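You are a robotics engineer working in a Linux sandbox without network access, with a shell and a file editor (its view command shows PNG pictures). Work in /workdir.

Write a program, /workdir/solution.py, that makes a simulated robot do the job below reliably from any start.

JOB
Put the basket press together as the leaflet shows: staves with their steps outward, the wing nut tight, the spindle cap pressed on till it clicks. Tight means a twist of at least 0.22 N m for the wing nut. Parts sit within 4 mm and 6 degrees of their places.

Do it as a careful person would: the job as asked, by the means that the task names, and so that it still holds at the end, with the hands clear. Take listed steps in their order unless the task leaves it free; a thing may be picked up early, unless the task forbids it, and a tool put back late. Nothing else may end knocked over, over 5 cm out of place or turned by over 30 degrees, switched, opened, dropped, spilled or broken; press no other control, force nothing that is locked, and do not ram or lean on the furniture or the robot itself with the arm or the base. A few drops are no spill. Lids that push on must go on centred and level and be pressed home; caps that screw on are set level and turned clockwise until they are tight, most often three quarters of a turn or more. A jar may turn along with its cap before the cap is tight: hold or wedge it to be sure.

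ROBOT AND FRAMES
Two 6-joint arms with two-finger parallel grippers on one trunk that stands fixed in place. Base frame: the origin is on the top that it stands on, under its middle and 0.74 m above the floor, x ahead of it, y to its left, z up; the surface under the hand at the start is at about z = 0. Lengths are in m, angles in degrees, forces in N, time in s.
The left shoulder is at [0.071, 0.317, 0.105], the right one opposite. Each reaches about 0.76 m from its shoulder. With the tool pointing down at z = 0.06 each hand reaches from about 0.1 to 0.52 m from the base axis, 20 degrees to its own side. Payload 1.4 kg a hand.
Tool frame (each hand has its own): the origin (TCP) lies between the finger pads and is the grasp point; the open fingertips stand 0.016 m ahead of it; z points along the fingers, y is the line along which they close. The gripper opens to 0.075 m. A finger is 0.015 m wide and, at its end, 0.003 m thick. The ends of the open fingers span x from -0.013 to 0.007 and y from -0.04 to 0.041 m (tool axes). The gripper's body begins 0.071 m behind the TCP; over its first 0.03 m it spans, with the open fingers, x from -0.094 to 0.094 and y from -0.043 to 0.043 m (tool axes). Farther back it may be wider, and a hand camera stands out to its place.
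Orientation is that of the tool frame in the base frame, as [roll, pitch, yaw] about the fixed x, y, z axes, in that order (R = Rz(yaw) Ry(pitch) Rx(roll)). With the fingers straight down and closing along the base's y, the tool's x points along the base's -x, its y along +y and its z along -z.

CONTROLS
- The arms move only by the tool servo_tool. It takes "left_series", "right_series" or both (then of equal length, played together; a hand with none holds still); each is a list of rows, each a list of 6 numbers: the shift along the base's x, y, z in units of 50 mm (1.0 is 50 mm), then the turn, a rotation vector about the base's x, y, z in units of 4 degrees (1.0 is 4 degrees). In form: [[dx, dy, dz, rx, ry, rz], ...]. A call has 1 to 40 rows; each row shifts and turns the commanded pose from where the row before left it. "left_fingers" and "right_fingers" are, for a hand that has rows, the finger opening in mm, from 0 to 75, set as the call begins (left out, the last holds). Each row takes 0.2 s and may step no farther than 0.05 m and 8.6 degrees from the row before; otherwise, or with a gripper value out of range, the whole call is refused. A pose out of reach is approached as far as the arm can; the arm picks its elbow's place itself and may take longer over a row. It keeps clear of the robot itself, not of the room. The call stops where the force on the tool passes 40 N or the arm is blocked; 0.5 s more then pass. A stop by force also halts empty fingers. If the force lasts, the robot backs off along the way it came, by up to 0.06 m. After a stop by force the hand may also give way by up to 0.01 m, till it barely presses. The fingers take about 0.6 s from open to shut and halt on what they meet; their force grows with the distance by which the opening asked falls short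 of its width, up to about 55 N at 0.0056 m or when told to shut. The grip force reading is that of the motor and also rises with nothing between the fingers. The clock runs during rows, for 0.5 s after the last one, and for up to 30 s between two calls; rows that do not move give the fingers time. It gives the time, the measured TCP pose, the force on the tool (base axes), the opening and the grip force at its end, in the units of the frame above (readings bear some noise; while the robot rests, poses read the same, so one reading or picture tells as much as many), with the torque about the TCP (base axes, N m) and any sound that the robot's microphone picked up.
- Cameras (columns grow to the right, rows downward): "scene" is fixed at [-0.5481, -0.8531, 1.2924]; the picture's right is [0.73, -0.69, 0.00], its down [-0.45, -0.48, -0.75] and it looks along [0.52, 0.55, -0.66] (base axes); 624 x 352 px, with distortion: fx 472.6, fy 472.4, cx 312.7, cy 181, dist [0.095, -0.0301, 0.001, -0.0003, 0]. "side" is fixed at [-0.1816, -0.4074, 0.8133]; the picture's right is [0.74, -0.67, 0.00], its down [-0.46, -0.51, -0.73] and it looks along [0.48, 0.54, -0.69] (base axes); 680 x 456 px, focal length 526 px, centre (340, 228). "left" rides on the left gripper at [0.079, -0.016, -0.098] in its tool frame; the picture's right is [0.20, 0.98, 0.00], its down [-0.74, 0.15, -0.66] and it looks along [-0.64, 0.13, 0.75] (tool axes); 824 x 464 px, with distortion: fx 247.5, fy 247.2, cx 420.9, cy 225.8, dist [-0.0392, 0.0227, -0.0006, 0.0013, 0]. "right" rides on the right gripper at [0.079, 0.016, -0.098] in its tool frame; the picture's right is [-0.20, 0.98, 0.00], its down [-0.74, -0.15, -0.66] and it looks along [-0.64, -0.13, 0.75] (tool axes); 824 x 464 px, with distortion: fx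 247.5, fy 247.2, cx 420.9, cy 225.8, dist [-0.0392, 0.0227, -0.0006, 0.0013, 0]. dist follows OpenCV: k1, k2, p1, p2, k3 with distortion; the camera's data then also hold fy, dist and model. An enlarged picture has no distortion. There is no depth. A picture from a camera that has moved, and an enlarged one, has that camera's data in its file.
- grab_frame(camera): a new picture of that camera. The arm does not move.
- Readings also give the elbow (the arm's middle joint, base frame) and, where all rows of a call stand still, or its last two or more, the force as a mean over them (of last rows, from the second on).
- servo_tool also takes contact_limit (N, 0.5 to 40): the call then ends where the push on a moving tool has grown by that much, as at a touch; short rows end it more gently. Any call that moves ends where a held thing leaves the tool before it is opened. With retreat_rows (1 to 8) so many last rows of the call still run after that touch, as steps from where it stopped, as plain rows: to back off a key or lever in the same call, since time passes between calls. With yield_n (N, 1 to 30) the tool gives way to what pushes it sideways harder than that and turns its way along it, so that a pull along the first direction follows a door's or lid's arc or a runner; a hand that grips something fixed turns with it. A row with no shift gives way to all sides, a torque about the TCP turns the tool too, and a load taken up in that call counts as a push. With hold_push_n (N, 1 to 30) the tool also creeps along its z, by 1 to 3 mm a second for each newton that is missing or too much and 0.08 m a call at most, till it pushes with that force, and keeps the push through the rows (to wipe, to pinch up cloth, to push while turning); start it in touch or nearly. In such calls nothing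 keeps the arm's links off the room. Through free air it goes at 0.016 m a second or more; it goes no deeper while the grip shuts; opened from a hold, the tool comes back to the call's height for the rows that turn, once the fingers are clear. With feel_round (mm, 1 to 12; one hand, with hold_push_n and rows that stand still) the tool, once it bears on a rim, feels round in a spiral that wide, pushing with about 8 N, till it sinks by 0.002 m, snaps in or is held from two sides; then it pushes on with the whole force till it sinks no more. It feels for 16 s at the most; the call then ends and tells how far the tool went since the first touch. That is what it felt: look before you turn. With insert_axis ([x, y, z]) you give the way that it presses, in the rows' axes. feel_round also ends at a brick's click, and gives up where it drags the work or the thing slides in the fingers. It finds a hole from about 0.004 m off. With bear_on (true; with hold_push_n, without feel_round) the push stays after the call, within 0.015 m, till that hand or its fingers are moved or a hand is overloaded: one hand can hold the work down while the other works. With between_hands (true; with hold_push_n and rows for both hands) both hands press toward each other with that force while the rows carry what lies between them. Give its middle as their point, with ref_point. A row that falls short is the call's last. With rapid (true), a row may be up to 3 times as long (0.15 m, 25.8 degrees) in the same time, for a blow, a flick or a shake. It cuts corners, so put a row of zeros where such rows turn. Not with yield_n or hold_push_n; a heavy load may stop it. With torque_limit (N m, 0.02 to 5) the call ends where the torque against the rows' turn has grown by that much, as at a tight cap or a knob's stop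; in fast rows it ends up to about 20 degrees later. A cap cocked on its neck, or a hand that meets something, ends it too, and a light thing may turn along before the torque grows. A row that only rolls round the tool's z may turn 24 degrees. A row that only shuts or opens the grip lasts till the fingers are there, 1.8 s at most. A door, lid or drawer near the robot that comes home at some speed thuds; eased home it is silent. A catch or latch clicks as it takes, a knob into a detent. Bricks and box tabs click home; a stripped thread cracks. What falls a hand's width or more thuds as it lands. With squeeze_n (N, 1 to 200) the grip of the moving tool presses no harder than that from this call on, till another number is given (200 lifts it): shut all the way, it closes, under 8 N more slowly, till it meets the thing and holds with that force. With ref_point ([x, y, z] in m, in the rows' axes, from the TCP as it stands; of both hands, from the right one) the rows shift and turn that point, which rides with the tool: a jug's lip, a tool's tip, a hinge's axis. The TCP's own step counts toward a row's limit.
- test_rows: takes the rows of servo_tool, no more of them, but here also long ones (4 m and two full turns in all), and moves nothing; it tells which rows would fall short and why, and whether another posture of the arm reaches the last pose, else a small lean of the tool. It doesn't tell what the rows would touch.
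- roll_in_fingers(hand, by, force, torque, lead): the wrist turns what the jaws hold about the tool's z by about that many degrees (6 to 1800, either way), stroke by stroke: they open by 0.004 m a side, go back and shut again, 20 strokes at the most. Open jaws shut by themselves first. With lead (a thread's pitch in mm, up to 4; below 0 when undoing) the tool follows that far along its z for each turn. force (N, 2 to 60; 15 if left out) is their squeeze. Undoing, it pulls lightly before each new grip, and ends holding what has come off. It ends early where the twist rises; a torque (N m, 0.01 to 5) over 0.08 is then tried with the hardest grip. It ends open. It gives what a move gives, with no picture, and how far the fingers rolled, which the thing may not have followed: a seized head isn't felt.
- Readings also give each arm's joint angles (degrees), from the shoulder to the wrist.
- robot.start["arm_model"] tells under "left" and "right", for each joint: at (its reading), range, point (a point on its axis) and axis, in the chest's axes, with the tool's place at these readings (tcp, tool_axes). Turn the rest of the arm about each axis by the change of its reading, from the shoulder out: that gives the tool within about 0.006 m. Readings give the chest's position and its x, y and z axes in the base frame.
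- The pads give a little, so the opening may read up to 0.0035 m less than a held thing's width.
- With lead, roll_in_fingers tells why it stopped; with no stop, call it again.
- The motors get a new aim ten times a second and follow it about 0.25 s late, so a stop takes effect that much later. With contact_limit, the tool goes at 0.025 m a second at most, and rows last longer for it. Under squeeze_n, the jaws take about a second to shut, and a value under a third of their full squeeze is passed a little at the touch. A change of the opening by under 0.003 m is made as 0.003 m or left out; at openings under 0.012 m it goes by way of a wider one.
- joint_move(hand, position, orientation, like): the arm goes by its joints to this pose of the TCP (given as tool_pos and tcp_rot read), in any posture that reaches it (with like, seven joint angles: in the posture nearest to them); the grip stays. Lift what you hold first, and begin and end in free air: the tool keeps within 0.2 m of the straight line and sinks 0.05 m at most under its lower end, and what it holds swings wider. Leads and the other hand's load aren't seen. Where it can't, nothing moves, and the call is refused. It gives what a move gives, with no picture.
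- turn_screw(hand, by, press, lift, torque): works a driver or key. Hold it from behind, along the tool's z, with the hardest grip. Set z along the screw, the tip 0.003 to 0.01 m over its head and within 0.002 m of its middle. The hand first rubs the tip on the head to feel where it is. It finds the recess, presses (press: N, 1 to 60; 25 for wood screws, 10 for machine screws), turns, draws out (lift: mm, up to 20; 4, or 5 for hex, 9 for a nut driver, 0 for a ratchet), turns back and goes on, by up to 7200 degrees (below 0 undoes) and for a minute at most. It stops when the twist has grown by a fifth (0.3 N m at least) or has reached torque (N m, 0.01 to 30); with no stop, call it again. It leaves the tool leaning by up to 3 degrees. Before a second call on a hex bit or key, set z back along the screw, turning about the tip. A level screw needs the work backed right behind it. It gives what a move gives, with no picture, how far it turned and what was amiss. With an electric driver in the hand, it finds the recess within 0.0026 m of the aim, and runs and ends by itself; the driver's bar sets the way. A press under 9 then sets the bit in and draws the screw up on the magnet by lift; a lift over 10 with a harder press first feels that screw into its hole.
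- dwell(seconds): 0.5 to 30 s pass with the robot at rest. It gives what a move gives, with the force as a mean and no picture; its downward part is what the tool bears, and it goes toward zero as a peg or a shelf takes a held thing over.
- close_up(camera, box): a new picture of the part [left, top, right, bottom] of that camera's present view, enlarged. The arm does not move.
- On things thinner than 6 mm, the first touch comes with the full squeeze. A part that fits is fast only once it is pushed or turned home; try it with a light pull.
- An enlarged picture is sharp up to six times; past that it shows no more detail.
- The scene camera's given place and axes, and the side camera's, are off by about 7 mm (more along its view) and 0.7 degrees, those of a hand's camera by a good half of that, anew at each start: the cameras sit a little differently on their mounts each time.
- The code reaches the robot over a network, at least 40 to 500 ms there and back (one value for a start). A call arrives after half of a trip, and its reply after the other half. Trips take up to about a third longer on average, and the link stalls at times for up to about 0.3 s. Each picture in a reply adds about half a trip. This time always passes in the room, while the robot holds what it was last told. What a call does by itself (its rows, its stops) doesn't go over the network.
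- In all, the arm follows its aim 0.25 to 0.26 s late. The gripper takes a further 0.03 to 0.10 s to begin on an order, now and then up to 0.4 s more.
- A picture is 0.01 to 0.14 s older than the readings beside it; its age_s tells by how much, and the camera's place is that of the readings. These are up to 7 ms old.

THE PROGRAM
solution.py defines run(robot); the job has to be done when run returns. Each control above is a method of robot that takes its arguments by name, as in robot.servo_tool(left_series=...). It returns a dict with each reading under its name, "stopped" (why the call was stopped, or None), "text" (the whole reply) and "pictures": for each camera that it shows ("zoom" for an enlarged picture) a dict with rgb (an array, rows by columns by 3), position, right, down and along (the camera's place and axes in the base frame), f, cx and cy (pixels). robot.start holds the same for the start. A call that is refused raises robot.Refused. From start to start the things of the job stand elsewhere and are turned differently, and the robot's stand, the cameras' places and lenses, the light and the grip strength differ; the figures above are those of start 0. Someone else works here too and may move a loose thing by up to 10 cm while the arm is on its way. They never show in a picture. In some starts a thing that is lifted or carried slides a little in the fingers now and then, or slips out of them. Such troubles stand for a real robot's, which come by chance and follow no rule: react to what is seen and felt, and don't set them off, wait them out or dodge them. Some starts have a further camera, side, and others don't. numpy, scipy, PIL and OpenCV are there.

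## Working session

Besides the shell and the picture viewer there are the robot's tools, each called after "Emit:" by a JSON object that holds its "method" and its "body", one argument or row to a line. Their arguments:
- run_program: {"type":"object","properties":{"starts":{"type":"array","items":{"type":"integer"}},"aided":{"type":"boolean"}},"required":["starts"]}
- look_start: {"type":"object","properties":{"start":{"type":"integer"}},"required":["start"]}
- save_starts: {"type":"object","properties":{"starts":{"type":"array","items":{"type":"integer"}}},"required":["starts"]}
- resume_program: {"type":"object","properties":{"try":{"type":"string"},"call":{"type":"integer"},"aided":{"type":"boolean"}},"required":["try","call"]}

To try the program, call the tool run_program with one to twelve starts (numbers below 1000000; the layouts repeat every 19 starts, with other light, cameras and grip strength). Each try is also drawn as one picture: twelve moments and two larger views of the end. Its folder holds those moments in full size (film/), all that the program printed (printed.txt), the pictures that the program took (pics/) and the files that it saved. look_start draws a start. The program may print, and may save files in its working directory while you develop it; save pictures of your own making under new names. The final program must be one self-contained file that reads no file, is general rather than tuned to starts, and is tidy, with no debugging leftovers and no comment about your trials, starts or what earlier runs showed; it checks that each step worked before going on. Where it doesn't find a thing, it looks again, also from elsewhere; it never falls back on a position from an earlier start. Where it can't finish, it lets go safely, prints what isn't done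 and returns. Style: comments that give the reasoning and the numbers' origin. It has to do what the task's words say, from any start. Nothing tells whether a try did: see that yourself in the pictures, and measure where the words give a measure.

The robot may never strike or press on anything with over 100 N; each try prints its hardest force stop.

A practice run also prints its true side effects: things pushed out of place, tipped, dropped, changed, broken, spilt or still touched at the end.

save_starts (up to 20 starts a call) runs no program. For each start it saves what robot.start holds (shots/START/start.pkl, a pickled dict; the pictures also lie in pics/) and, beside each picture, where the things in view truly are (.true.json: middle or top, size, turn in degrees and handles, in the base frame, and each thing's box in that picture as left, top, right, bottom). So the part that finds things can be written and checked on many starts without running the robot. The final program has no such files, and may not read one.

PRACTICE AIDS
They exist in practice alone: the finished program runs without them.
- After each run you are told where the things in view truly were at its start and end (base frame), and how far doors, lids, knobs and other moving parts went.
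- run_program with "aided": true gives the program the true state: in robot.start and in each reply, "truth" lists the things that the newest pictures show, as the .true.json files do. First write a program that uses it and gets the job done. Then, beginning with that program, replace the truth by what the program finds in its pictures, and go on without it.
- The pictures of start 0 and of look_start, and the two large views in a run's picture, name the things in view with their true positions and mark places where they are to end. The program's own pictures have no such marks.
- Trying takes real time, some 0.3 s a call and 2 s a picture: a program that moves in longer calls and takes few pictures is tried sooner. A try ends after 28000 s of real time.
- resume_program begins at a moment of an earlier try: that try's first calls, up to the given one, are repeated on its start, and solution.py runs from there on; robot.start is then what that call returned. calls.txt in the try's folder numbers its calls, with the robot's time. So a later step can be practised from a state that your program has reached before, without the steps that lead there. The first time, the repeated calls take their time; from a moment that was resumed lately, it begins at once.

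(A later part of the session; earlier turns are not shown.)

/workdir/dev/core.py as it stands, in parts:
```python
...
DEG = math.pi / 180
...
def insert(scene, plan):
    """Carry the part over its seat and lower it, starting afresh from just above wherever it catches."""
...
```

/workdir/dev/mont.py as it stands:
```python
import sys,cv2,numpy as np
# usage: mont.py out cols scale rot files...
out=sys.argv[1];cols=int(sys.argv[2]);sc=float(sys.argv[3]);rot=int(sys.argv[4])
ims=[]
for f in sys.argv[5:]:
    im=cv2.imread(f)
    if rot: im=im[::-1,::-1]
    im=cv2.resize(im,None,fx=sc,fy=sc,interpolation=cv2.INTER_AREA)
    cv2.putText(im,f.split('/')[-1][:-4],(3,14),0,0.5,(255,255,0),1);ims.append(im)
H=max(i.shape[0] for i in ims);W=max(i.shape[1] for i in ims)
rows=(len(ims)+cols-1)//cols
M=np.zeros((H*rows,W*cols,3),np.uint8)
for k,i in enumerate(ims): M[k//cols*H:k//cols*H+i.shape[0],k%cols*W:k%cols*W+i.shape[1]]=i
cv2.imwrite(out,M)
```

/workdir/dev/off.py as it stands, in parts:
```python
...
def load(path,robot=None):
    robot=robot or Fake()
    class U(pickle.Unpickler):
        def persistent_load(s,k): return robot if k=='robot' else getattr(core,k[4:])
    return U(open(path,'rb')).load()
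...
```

```bash
cd /workdir; cut -c1-160 runs/029_start14/printed.txt | head -20
```

```text
[120 0s] plan stave left lean 30 strain 0.6 drop 0 yaws 150 90
  gripped stave 7.5 [ 0.48  0.28  0.3   0.12  0.01 -0.13]
  look 0.57 0.58 hand [-0.26  1.17  0.17  0.08  0.02 -0.21] load [-0.97  1.18 -0.48 -0.1   0.49 -0.07]
  error [ -0.21  -1.42 -24.68   1.13   0.68  -0.89]
  look 0.59 0.57 hand [-0.19  0.42  0.51  0.17  0.26 -0.11] load [-0.03  0.26  0.27 -0.03 -0.04 -0.02]
  error [-0.05  0.87 -0.36 -0.08 -0.1   0.12]
[([0.35, 0.201, 0.103], 0.0, 0)]
t -4.5: (-2.5 -4.4>-4.3 -8.1 z3.1) (-2.1 -3.9>-2.9 -7.5 z3.2) ( 0.2 -5.2>-1.6 -7.8 z3.6) ( 1.2 -4.8>-0.5 -7.9 z3.5) ( 3.1 -5.0> 2.1 -6.3 z3.3) 
t -3.0: (-3.3 -2.5>-4.1 -5.7 z3.4) (-1.6 -3.1>-1.9 -4.8 z3.6) (-0.1 -2.7>-1.1 -5.0 z3.6) ( 1.2 -2.9> 1.1 -6.2 z3.5) ( 2.9 -3.4> 2.4 -3.7 z3.3) 
t -1.5: (-3.3 -1.7>-3.9 -4.1 z3.4) (-1.3 -1.0>-2.1 -4.4 z3.4) ( 0.2 -1.6> 0.1 -0.7 z7.8) ( 0.5 -2.1>-0.4 -4.7 z3.5) ( 3.2 -0.9> 2.2 -4.7 z3.5) 
t  0.0: (-3.2 -0.0>-3.1 -1.9 z3.7) (-1.3 -0.6>-2.8 -1.4 z3.6) ( 0.1  0.4> 0.6 -0.8 z8.3) ( 1.1 -0.5> 0.8 -1.1 z4.9) ( 2.8 -0.5> 2.4 -2.5 z3.7) 
t  1.5: (-3.7  1.7>-3.9 -1.7 z3.5) (-1.3  1.7>-3.3 -0.7 z3.7) (-0.3  1.9> 0.3 -0.8 z5.9) ( 2.1  1.7> 0.3 -1.0 z5.2) ( 3.8  1.8> 0.4 -1.0 z5.0) 
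t  3.0: (-2.5  2.3>-3.7  0.5 z3.8) (-1.2  3.0>-3.2  0.1 z3.9) ( 0.5  3.4>-0.9  1.1 z4.2) ( 1.2  2.7> 1.2  1.5 z4.0) ( 3.1  3.4> 0.2 -0.4 z5.6) 
t  4.5: (-3.4  3.9>-3.9  2.2 z3.7) (-1.4  5.1>-2.3  1.4 z3.8) (-0.6  5.0>-1.5  1.4 z4.0) ( 1.2  4.2> 0.2  0.4 z3.9) ( 3.4  4.2> 1.7  1.8 z4.1) 
                                                                                                                                                                
```

```bash
cd /workdir/runs; g(){ awk -v a="$2" -v e="$3" '$0~a{b=""} {b=b"\n"$0} $0~e{print b; exit}' 028_start$1/printed.txt | grep -v feel | cut -c1-125 | head -$4; }; g 3 'plan wing' 'TROUBLE the wing nut does not' 16; g 17 'plan press' 'TROUBLE the press plate does' 16;  g 7 'plan narrow' 'TROUBLE the narrow hoop does' 18; grep -E 'plan drain' 028_start*/printed.txt | cut -c5-100; tail -12 028_start8/printed.txt | head -0; g 8 'plan thrust' 'Traceback' 8
```

```text
[523 1403s] plan wing nut right lean 45 strain 0.8 drop 0 yaws 92 54
  gripped wing nut 23.2 [0.26 0.32 0.44 0.04 0.36 0.22]
  look 0.6 0.65 hand [ 1.28  2.64  1.11 -0.15  0.04  0.07] load [-1.09 -0.62  0.13 -0.89  0.67 -1.53]
  error [  3.83  -8.08 -15.63   1.7    0.45   0.12]
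  look 0.6 0.63 hand [ 0.69  0.72  0.29 -0.12  0.03  0.05] load [-2.06  0.15  0.33 -0.16  0.76 -0.23]
  error [-1.11  2.63 -1.09  0.7  -0.29  0.44]
  look 0.59 0.64 hand [ 0.19  0.17 -0.29 -0.06  0.02  0.03] load [-0.48 -0.1   0.03 -0.31 -0.24 -0.19]
  error [-1.18  0.67 -0.45  0.07  0.46  0.33]
  down 8.0 [ 1.99  1.04  6.98  1.04 -0.71  0.07] [1.3 1.2 2.1]
  left 24.1
  look 0.62 0.68 hand [ 0.59 -0.7  -0.31 -0.02  0.04  0.02] load [ 1.51  0.09 -0.17  0.41 -0.19  0.24]
  error [ 0.79 -0.09 -3.72 -0.76 -0.43 -0.04]
  look 0.61 0.66 hand [ 0.09  0.47 -0.8  -0.11  0.03  0.05] load [-0.33 -0.07  0.04  0.06  0.17 -0.14]
  error [ 1.72 -0.95 -0.51 -0.06 -0.21  0.06]
  look 0.6 0.66 hand [ 0.16  0.21 -0.3  -0.06  0.02  0.03] load [-0.45  0.05  0.06  0.05  0.1   0.03]

[474 983s] plan press plate right lean 55 strain 0.6 drop 0 yaws 42 54
  gripped press plate 23.8 [ 0.36 -0.24  0.57  0.14  0.09 -0.17]
  look 0.64 0.0 hand [0. 0. 0. 0. 0. 0.] load [ 1.77  2.6  -1.45 -0.69 -0.07 -0.  ]
  error [ -6.32   2.39 -21.25   1.74   1.98   0.  ]
  look 0.65 0.0 hand [0. 0. 0. 0. 0. 0.] load [ 0.01 -0.05 -0.01 -0.03  0.02 -0.  ]
  error [-0.51 -0.61 -1.71 -0.29  0.2   0.  ]
  down 8.0 [-0.27  0.38 -0.99 -0.29 -0.01  0.14] [ 2.   2.2 -0.1]
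  down 16.0 [ 0.33  0.62 -0.68 -0.   -0.1   0.02] [ 0.1  0.  -2.7]
  down 24.0 [ 0.14 -0.29 -1.49 -0.18 -0.    0.22] [ 0.6  0.  -1.3]
  down 32.0 [-0.46  0.26 -0.78  0.02 -0.05  0.2 ] [ 0.3 -0.5 -1.8]
  down 40.0 [ 0.25 -0.37 -0.18  0.05 -0.    0.18] [ 0.7  2.1 -1. ]
  down 48.0 [ 0.86 -0.91 -1.28 -0.12 -0.1   0.04] [-0.2 -0.1 -1.8]
  down 56.0 [-0.44 -0.64 -0.17  0.11 -0.1   0.2 ] [-0.2 -1.1 -2.3]
  down 64.0 [-0.65 -0.18  0.23  0.17 -0.2   0.22] [-0.8 -0.5 -1.2]
  down 72.0 [-0.04 -0.71  1.54  0.31 -0.15  0.28] [ 0.2  0.3 -2. ]

[452 1140s] plan narrow hoop right lean 35 strain 1.7 drop 0 yaws 79 90
  gripped narrow hoop 10.9 [ 1.85  3.98  7.35  1.32 -0.61 -0.09]
  look 0.29 0.35 hand [-0.49 -1.53  0.68  0.4  -0.1   0.05] load [ 8.03 -0.57  2.62  0.84 -2.38 -1.27]
  error [-4.09 -8.96 -7.95 -3.05  0.03  1.5 ]
  look 0.29 0.16 hand [ 0.04 -0.65 -0.03  0.18  0.01  0.03] load [-3.96  2.92  0.56  0.63  0.79  3.86]
  error [ 4.88  4.35 -0.72  0.88 -0.77 -4.08]
  look 0.33 0.36 hand [-0.06 -0.79  0.12  0.13 -0.02  0.05] load [-1.01 -4.87  1.3  -2.47 -0.94  3.77]
  error [-4.93 -0.34 -1.44 -1.16  2.55 -3.83]
  look 0.36 0.11 hand [-0.06  0.96  0.11 -0.3  -0.02 -0.02] load [ 0.32  0.32 -0.47  0.53  0.24  1.18]
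  error [ 3.07  0.6  -2.56  0.16 -0.77 -1.46]
  down 8.0 [-0.17  0.37 -3.83 -0.49  0.12  0.16] [ 0.9  2.1 -0.3]
  down 16.0 [ 0.61  0.56 -4.72 -0.46  0.37  0.12] [ 1.4  1.9 -0.9]
  down 24.0 [ 0.87  0.34 -5.58 -0.38  0.19  0.02] [ 0.5 -0.2 -2.1]
  down 32.0 [ 1.34 -0.05 -5.57 -0.47  0.29  0.07] [ 0.  -0.5 -1.1]
  down 40.0 [ 0.2  -0.75 -4.9  -0.57  0.3  -0.13] [-0.7  0.7 -1.5]
  down 48.0 [ 1.31  2.34 -0.1   0.55 -0.33  0.16] [-0.3  0.7  0.1]
  left 41.9
start1/printed.txt:[73 147s] plan drain plate left lean -34 strain 3.6 drop 10 yaws 43 -150
start10/printed.txt:[70 136s] plan drain plate left lean -34 strain 3.8 drop 10 yaws 52 -150
start10/printed.txt:[79 150s] plan drain plate left lean -34 strain 3.8 drop 10 yaws 52 -150
start14/printed.txt:[76 172s] plan drain plate left lean -38 strain 3.7 drop 10 yaws 25 -150
start17/printed.txt:[142 221s] plan drain plate left lean 50 strain 5.1 drop 38 yaws -58 18
start17/printed.txt:[161 260s] plan drain plate left lean -34 strain 4.1 drop 10 yaws 56 -150
start2/printed.txt:[73 153s] plan drain plate left lean -42 strain 5.0 drop 10 yaws 42 -150
start2/printed.txt:[82 169s] plan drain plate left lean -42 strain 5.0 drop 10 yaws 42 -150
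start3/printed.txt:[70 157s] plan drain plate left lean -38 strain 3.6 drop 10 yaws 35 -150
start4/printed.txt:[82 160s] plan drain plate left lean 50 strain 5.1 drop 38 yaws -73 18
start5/printed.txt:[82 150s] plan drain plate left lean -34 strain 3.7 drop 10 yaws 42 -151
start6/printed.txt:[70 129s] plan drain plate left lean -34 strain 3.9 drop 10 yaws 34 -150
start7/printed.txt:[82 165s] plan drain plate left lean -38 strain 4.1 drop 10 yaws 20 -150
start8/printed.txt:[70 145s] plan drain plate left lean -38 strain 3.7 drop 10 yaws -177 -150
start8/printed.txt:[92 203s] plan drain plate left lean -38 strain 3.8 drop 10 yaws -165 -150
start9/printed.txt:[73 146s] plan drain plate left lean 50 strain 5.1 drop 38 yaws -56 -66

[628 1633s] plan thrust collar right lean 45 strain 1.1 drop 0 yaws 78 90
  gripped thrust collar 31.9 [-0.12  1.46  0.96  0.45 -0.02 -0.04]
Traceback (most recent call last):
```

```bash
cd /workdir/runs; awk '/plan press/{b=""} {b=b"\n"$0} /TROUBLE the press plate does/{print b; exit}' 028_start17/printed.txt | cut -c1-100 | sed -n '21,32p'; grep -A12 'plan narrow' 028_start7/printed.txt | head -0; grep -B3 'plan narrow' 028_start7/printed.txt | cut -c1-100| head -4; python3 - <<'E'
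import sys;sys.path.insert(0,'/workdir/dev')
from off import *
import re
sc=load(glob.glob('/workdir/runs/028_start8/state_fail_6*.pkl')[0]);a=sc.right;print(a.reading/DEG,a.command/DEG)
for s in(1,2,3,4,5,6,7,8,9,10,14,17):
    sc=load(glob.glob(f'/workdir/runs/028_start{s}/state_s0*.pkl')[0]);t=open(f'/workdir/runs/028_start{s}/printed.txt').read()
    print(s,re.findall(r'gauge.*',t)[0][:30],[x[5:] for x in re.findall(r'rms \[.*?\]',t)],re.findall(r'votes \[.*?\]',t)[0][6:])
E
tail -4 028_start8/calls.txt | cut -c1-200; ls 028_start3/v*.jpg | wc -l
```

```text
  down 106.4 [-0.34 -0.67  5.68  0.67 -0.54  0.14] [ 1.1  0.3 -2. ]
  feel [-0.73 -0.5   4.18  0.78 -0.54 -0.08] [ 0.1  0.7 -1.6]
  down 116.0 [-0.54 -0.53  6.09  0.93 -0.68  0.04] [ 1.1  1.7 -2.1]
  feel [-1.25 -0.16  6.69  1.27 -0.68  0.09] [ 0.9  0.4 -2.2]
  feel [-0.23 -0.75  5.17  1.04 -0.49  0.07] [ 0.9  1.3 -2.2]
  feel [-0.13 -0.74  4.26  0.95 -0.44  0.17] [-0.1  1.1 -2.2]
  down 125.2 [-0.85 -0.29  5.09  1.08 -0.83  0.06] [-0.1  0.6 -2.3]
  feel [-0.44 -0.62  5.98  1.36 -0.73 -0.11] [ 0.5  0.4 -1.3]
  feel [-0.34 -0.59  5.07  1.1  -0.78  0.14] [-0.1  0.7 -2.9]
  feel [-0.43 -0.5   4.66  1.04 -0.68 -0.08] [ 0.   2.2 -2. ]
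  down 135.4 [-0.24 -0.63  8.39  1.25 -0.93 -0.04] [ 1.1  1.9 -0.7]
  feel [-0.95 -0.43  6.27  1.28 -0.87  0.14] [ 0.3 -0.3 -1.6]
  left 2.4
  placed [ 0.24  0.84  1.2  -0.41 -0.04  0.18]
saved s10 452
[452 1140s] plan narrow hoop right lean 35 strain 1.7 drop 0 yaws 79 90
[ 49.15    nan    nan    nan -30.05 -28.73] [ 48.98    nan    nan    nan -30.02 -29.33]
1 gauge [-3.7  -1.24] -0.2145426 ['0.29 0.56 0.44 0.16 0.12 0.13]', '0.9  0.38 0.27 0.06 0.09 0.09]'] [ -95.  -71. -147. -125.  -47. -151. -103.  370.]
2 gauge [-8.21  2.09] 0.18247775 ['0.21 0.54 0.27 0.06 0.12 0.13]', '0.73 0.42 0.35 0.09 0.05 0.09]'] [ 396. -152. -116. -156. -154. -105. -199.  -82.]
3 gauge [-0.68 -0.3 ] -0.0109116 ['0.29 0.37 0.44 0.19 0.11 0.13]', '1.13 0.65 0.21 0.04 0.06 0.12]'] [ 276.  -94. -168. -147. -132. -106. -154. -141.]
4 gauge [2.06 1.8 ] -0.094215222 ['0.45 0.37 0.37 0.1  0.1  0.08]', '0.8  0.54 0.09 0.04 0.07 0.07]'] [ 370. -128.  -75. -150. -169.  -42. -173. -144.]
5 gauge [-0.61 -1.34] -0.5975739 ['0.29 0.54 0.27 0.06 0.08 0.16]', '0.64 0.51 0.34 0.05 0.11 0.08]'] [ 417. -148. -137. -172. -130. -130. -170. -117.]
6 gauge [-6.27 -2.87] -0.2258871 ['0.3  0.39 0.29 0.11 0.17 0.16]', '0.71 0.51 0.52 0.05 0.05 0.09]'] [ -84. -165. -153. -122. -140. -148. -125.  296.]
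7 gauge [-7.06 -0.77] 0.36672877 ['0.45 0.38 0.72 0.18 0.08 0.08]', '0.86 0.44 0.11 0.05 0.09 0.09]'] [-129. -112. -165. -143. -101. -188. -113.  401.]
8 gauge [ 6.78 -0.44] -0.4183173 ['0.17 0.3  0.25 0.1  0.12 0.16]', '0.87 0.32 0.37 0.05 0.05 0.11]'] [-145. -162. -126. -166. -123. -171. -130.  418.]
9 gauge [16.41 -0.49] -0.1877768 ['1.51 1.38 0.36 0.5  0.17 0.55]', '0.68 0.38 0.3  0.1  0.05 0.12]'] [ 418. -157. -169. -185. -173. -152. -190. -179.]
10 gauge [-4.3   0.67] -0.3631773 ['0.43 0.44 0.47 0.15 0.2  0.13]', '0.53 0.32 0.38 0.06 0.04 0.08]'] [-163. -127. -160. -174. -151. -176. -101.  402.]
14 gauge [ 0.08 -1.42] -0.1459216 ['0.39 0.52 0.3  0.06 0.05 0.09]', '0.85 0.29 0.23 0.06 0.07 0.11]'] [ 339. -114.  -99. -135. -112. -101. -156.  -98.]
17 gauge [ 4.86 -1.41] 0.08497393 ['0.31 0.56 0.24 0.19 0.06 0.08]', '0.79 0.64 0.3  0.04 0.07 0.13]'] [ -53. -122. -116. -111. -100. -130. -109.  358.]
643 1677.6 s test_rows
644 1682.0 s servo_tool
645 1684.0 s servo_tool
646 1685.6 s servo_tool
173
```

```bash
cd /workdir/runs; grep -B7 -A3 'left the tool; the commanded pose is now the measured one$' 028_start6/printed.txt | grep -v '^TRUTH' | cut -c1-130 | head -36; echo; for s in 1 2 3 4 5 6 7 8 9 10 14 17; do awk -v s=$s '/ plan /{p=$4" "$5} /  look/{x=$0; sub(/.*load \[/,"",x); sub(/\]/,"",x); split(x,a," "); m=sqrt(a[1]^2+a[2]^2+a[3]^2); r=sqrt(a[4]^2+a[5]^2+a[6]^2); if(m>3.5||r>3||$2<0.5) print s,p,$2,x}' 028_start$s/printed.txt; done | head -50
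```

```text
  error [-0.35 10.59 -1.37  4.62 -4.09 -0.65]
  look 0.82 0.29 hand [ 0.18 -1.56 -0.1   0.11  0.16 -0.25] load [ 5.47 -0.21  0.57 -0.11 -3.68  0.85]
  error [ 0.93 10.25 -0.4   4.33  0.05  0.02]
  look 0.81 0.15 hand [ 1.55 -0.5   0.35  0.06  0.47 -0.04] load [ 7.66 -2.44 -0.63 -1.81 -5.38  1.46]
  error [ 3.4   7.95  4.34  5.31 -2.7  -0.93]
  look 0.28 0.16 hand [ 4.6   0.82  1.77 -0.24 -0.04  0.46] load [ 4.09  0.95 -2.19  0.82 -1.35  4.15]
  error [ 1.7  -0.54  8.72  0.12  0.22 -3.61]
  [488] stopped: stopped in row 13 (left hand): the held thing left the tool; the commanded pose is now the measured one
Traceback (most recent call last):
  File "solution.py", line 1978, in run
    insert(scene,plan)
--
NO PLAN 7
saved s8 496
NO PLAN 8
saved s9 496
[496 1273s] plan wide hoop right lean 45 strain 0.9 drop 0 yaws 91 90
  gripped wide hoop 11.6 [ 0.11  0.    0.12 -0.12  0.13 -0.13]
  [504] stopped: stopped in row 10 (right hand): the held thing left the tool; the commanded pose is now the measured one
  look 0.51 0.58 hand [ 0.57 -0.72 -1.    0.29  0.12 -0.03] load [-9.91 -0.05  2.36  0.44  3.22 -1.68]
  error [-2.1  13.08 -6.14  2.87  0.2   1.82]
  look 0.55 0.55 hand [ 0.48  0.23 -0.97 -0.03  0.1  -0.01] load [-5.98 -1.67 -2.77 -0.43  1.75  0.88]
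--
  [854] TROUBLE the thrust collar does not go down to its seat
saved fail 854
NO PLAN 12
saved s13 864
[864 2208s] plan wing nut left lean 25 strain 1.1 drop 0 yaws 63 -30
  gripped wing nut 23.6 [ 0.88 -0.33  0.67  0.01 -0.1   0.11]
  [874] stopped: stopped in row 14 (left hand): the held thing left the tool; the commanded pose is now the measured one
  [874] text: heard: thud
  [874] TROUBLE the left arm was stopped on its way: stopped in row 14 (left hand): the held thing left the tool; the commanded po
saved fail 874
NO PLAN 13

2 wing nut 0.57 -3.15  0.16  2.21  0.99  1.03 -0.33
3 stave left 0.53 -0.32 -2.2  -3.79  0.15  0.35 -0.42
4 wing nut 0.55  0.57  1.84  1.57  4.45  0.39 -0.7 
6 stave left 0.71  0.16 -5.38  0.29 -3.7  -0.14 -0.11
6 stave left 0.42  0.08 -4.54  8.1   1.02  1.11 -3.29
6 stave left 0.36 -0.81 -4.5   1.59 -1.91  0.91 -0.09
6 stave left 0.7  0.08 -4.62  0.34 -3.15 -0.06 -0.15
6 stave left 0.66 -0.35 -4.13  0.02 -3.11  0.18  0.65
6 stave left 0.65  0.39 -9.31  1.58 -5.96 -0.24 -0.25
6 stave left 0.69  0.62 -6.95  1.01 -4.67 -0.4   0.47
6 stave left 0.48 -1.25 -8.27 -0.18 -2.34  1.38 -0.26
6 stave left 0.73  2.6  -6.28  1.75 -6.9  -2.33 -0.51
6 stave left 0.74  0.67 -3.77  0.44 -2.3  -0.42  0.17
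6 stave left 0.73   0.22 -12.44   1.42  -7.93  -0.12  -0.33
6 stave left 0.75   0.25 -12.02   1.46  -7.9   -0.22  -0.18
6 stave left 0.78  2.44 -7.94  1.4  -5.12 -1.65 -0.17
6 stave left 0.82  5.47 -0.21  0.57 -0.11 -3.68  0.85
6 stave left 0.81  7.66 -2.44 -0.63 -1.81 -5.38  1.46
6 stave left 0.28  4.09  0.95 -2.19  0.82 -1.35  4.15
6 wide hoop 0.51 -9.91 -0.05  2.36  0.44  3.22 -1.68
6 wide hoop 0.55 -5.98 -1.67 -2.77 -0.43  1.75  0.88
6 wide hoop 0.58 -2.11 -2.61 -5.24 -0.3   1.73 -3.29
6 wide hoop 0.53 -2.71 -0.36 -5.01 -0.42  1.47  2.22
7 drain plate 0.71  0.45  0.8  -6.39  1.13 -0.01  0.  
7 stave left 0.7 -0.48  4.84 -0.24  2.97  0.26 -0.1 
7 wide hoop 0.77  3.08 -0.34 -4.92 -0.24  2.92 -0.07
7 narrow hoop 0.29  8.03 -0.57  2.62  0.84 -2.38 -1.27
7 narrow hoop 0.29 -3.96  2.92  0.56  0.63  0.79  3.86
7 narrow hoop 0.33 -1.01 -4.87  1.3  -2.47 -0.94  3.77
7 narrow hoop 0.36  0.32  0.32 -0.47  0.53  0.24  1.18
7 press plate 0.61   0.83   0.77 -10.52   0.04   0.15  -0.  
10 drain plate 0.74  3.58  0.56  0.74  0.36 -0.35 -0.  
10 press plate 0.69  9.27  0.9  -1.1   0.16 -0.35 -0.  
10 thrust collar 0.71  1.54  0.49 -3.59 -0.04 -0.48  0.  
14 stave left 0.58  0.48  6.24  0.8   3.61 -0.39  0.28
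14 stave left 0.38  3.47  5.87  5.66 -1.78 -3.06 -0.39
14 stave left 0.34 -1.02  4.57  2.48 -2.04 -0.18 -1.16
17 drain plate 0.74 2.72 0.39 2.18 0.35 0.35 0.  
17 narrow hoop 0.71  1.35  3.5  -1.6  -0.7   0.44  0.13
```

```bash
cd /workdir/runs; grep -A22 '^\[496 ' 028_start6/printed.txt | cut -c1-125 | sed -n '7,16p'; python3 - <<'E'
import re,cv2,numpy as np,glob
def idx(s,key,k=0):
    L=open(f'028_start{s}/printed.txt').read().split('\n');N=len(glob.glob(f'028_start{s}/v*.jpg'))
    return N
import json,os
# find zoom pictures near given times
def near(s,t):
    out=[]
    for f in sorted(glob.glob(f'028_start{s}/pics/*.json')):
        if 'true' in f: continue
        out.append(f)
    return out
print(near(6,0)[-3:]);print(open(near(6,0)[10]).read()[:300])
E
sed -n '497,512p' 028_start6/calls.txt; ls 028_start6/pics | grep -E '^(5[0-9][0-9])' | grep png | tr '\n' ' '
```

```text
  error [-0.59  6.27  3.21  1.7   0.28 -1.15]
  look 0.58 0.5 hand [ 0.53  0.19 -1.13  0.08  0.14 -0.06] load [-2.11 -2.61 -5.24 -0.3   1.73 -3.29]
  error [-2.52  3.81  3.36  1.74  0.55  3.52]
  look 0.53 0.44 hand [ 0.42  0.48 -0.94  0.03  0.12 -0.07] load [-2.71 -0.36 -5.01 -0.42  1.47  2.22]
  error [-0.1   3.6   6.02  1.53  0.3  -2.51]
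  down 8.0 [-0.1   0.24 -1.88 -0.09  0.11  0.3 ] [-0.5 -1.3 -0.2]
  down 16.0 [ 0.93  0.52  0.1   0.09 -0.09  0.16] [0.4 0.8 0.7]
  down 24.0 [ 0.78  0.99  1.27  0.07 -0.2   0.1 ] [-1.  -0.9 -0.7]
  down 32.0 [ 0.63  0.85  1.07  0.17 -0.21  0.2 ] [-0.3 -0.5  0.2]
  down 40.0 [ 0.98  1.14  1.85  0.27 -0.22  0.3 ] [ 0.3 -0.3  0.3]
['028_start6/pics/988_zoom.json', '028_start6/pics/990_zoom.json', '028_start6/pics/992_zoom.json']
{"position": [0.3193, 0.3928, 0.2364], "right": [0.7343, 0.6547, -0.179], "down": [0.3895, -0.1904, 0.9012], "along": [0.5559, -0.7314, -0.3949], "f": 427.4, "cx": 583.6, "cy": 396.5, "age_s": 0.026}
497 1275.5 s servo_tool
498 1275.6 s test_rows
499 1280.4 s servo_tool
500 1280.5 s close_up
501 1284.4 s servo_tool
502 1289.0 s servo_tool
503 1290.7 s servo_tool
504 1293.2 s servo_tool
505 1293.7 s test_rows
506 1298.9 s servo_tool
507 1298.9 s close_up
508 1303.6 s servo_tool
509 1306.8 s servo_tool
510 1306.8 s close_up
511 1311.2 s servo_tool
512 1314.4 s servo_tool
504_zoom.png 509_zoom.png 514_zoom.png 519_zoom.png 530_zoom.png 535_zoom.png 540_zoom.png 546_zoom.png 555_scene.png 556_side.png 560_zoom.png 567_zoom.png 570_zoom.png 575_zoom.png 580_zoom.png 
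```

```bash
cd /workdir/runs; python3 ../dev/mont.py /workdir/pics/m.png 4 0.38 0 028_start6/pics/{504,509,514,519,530,535,540,546}_zoom.png
```

```text
(no output)
```

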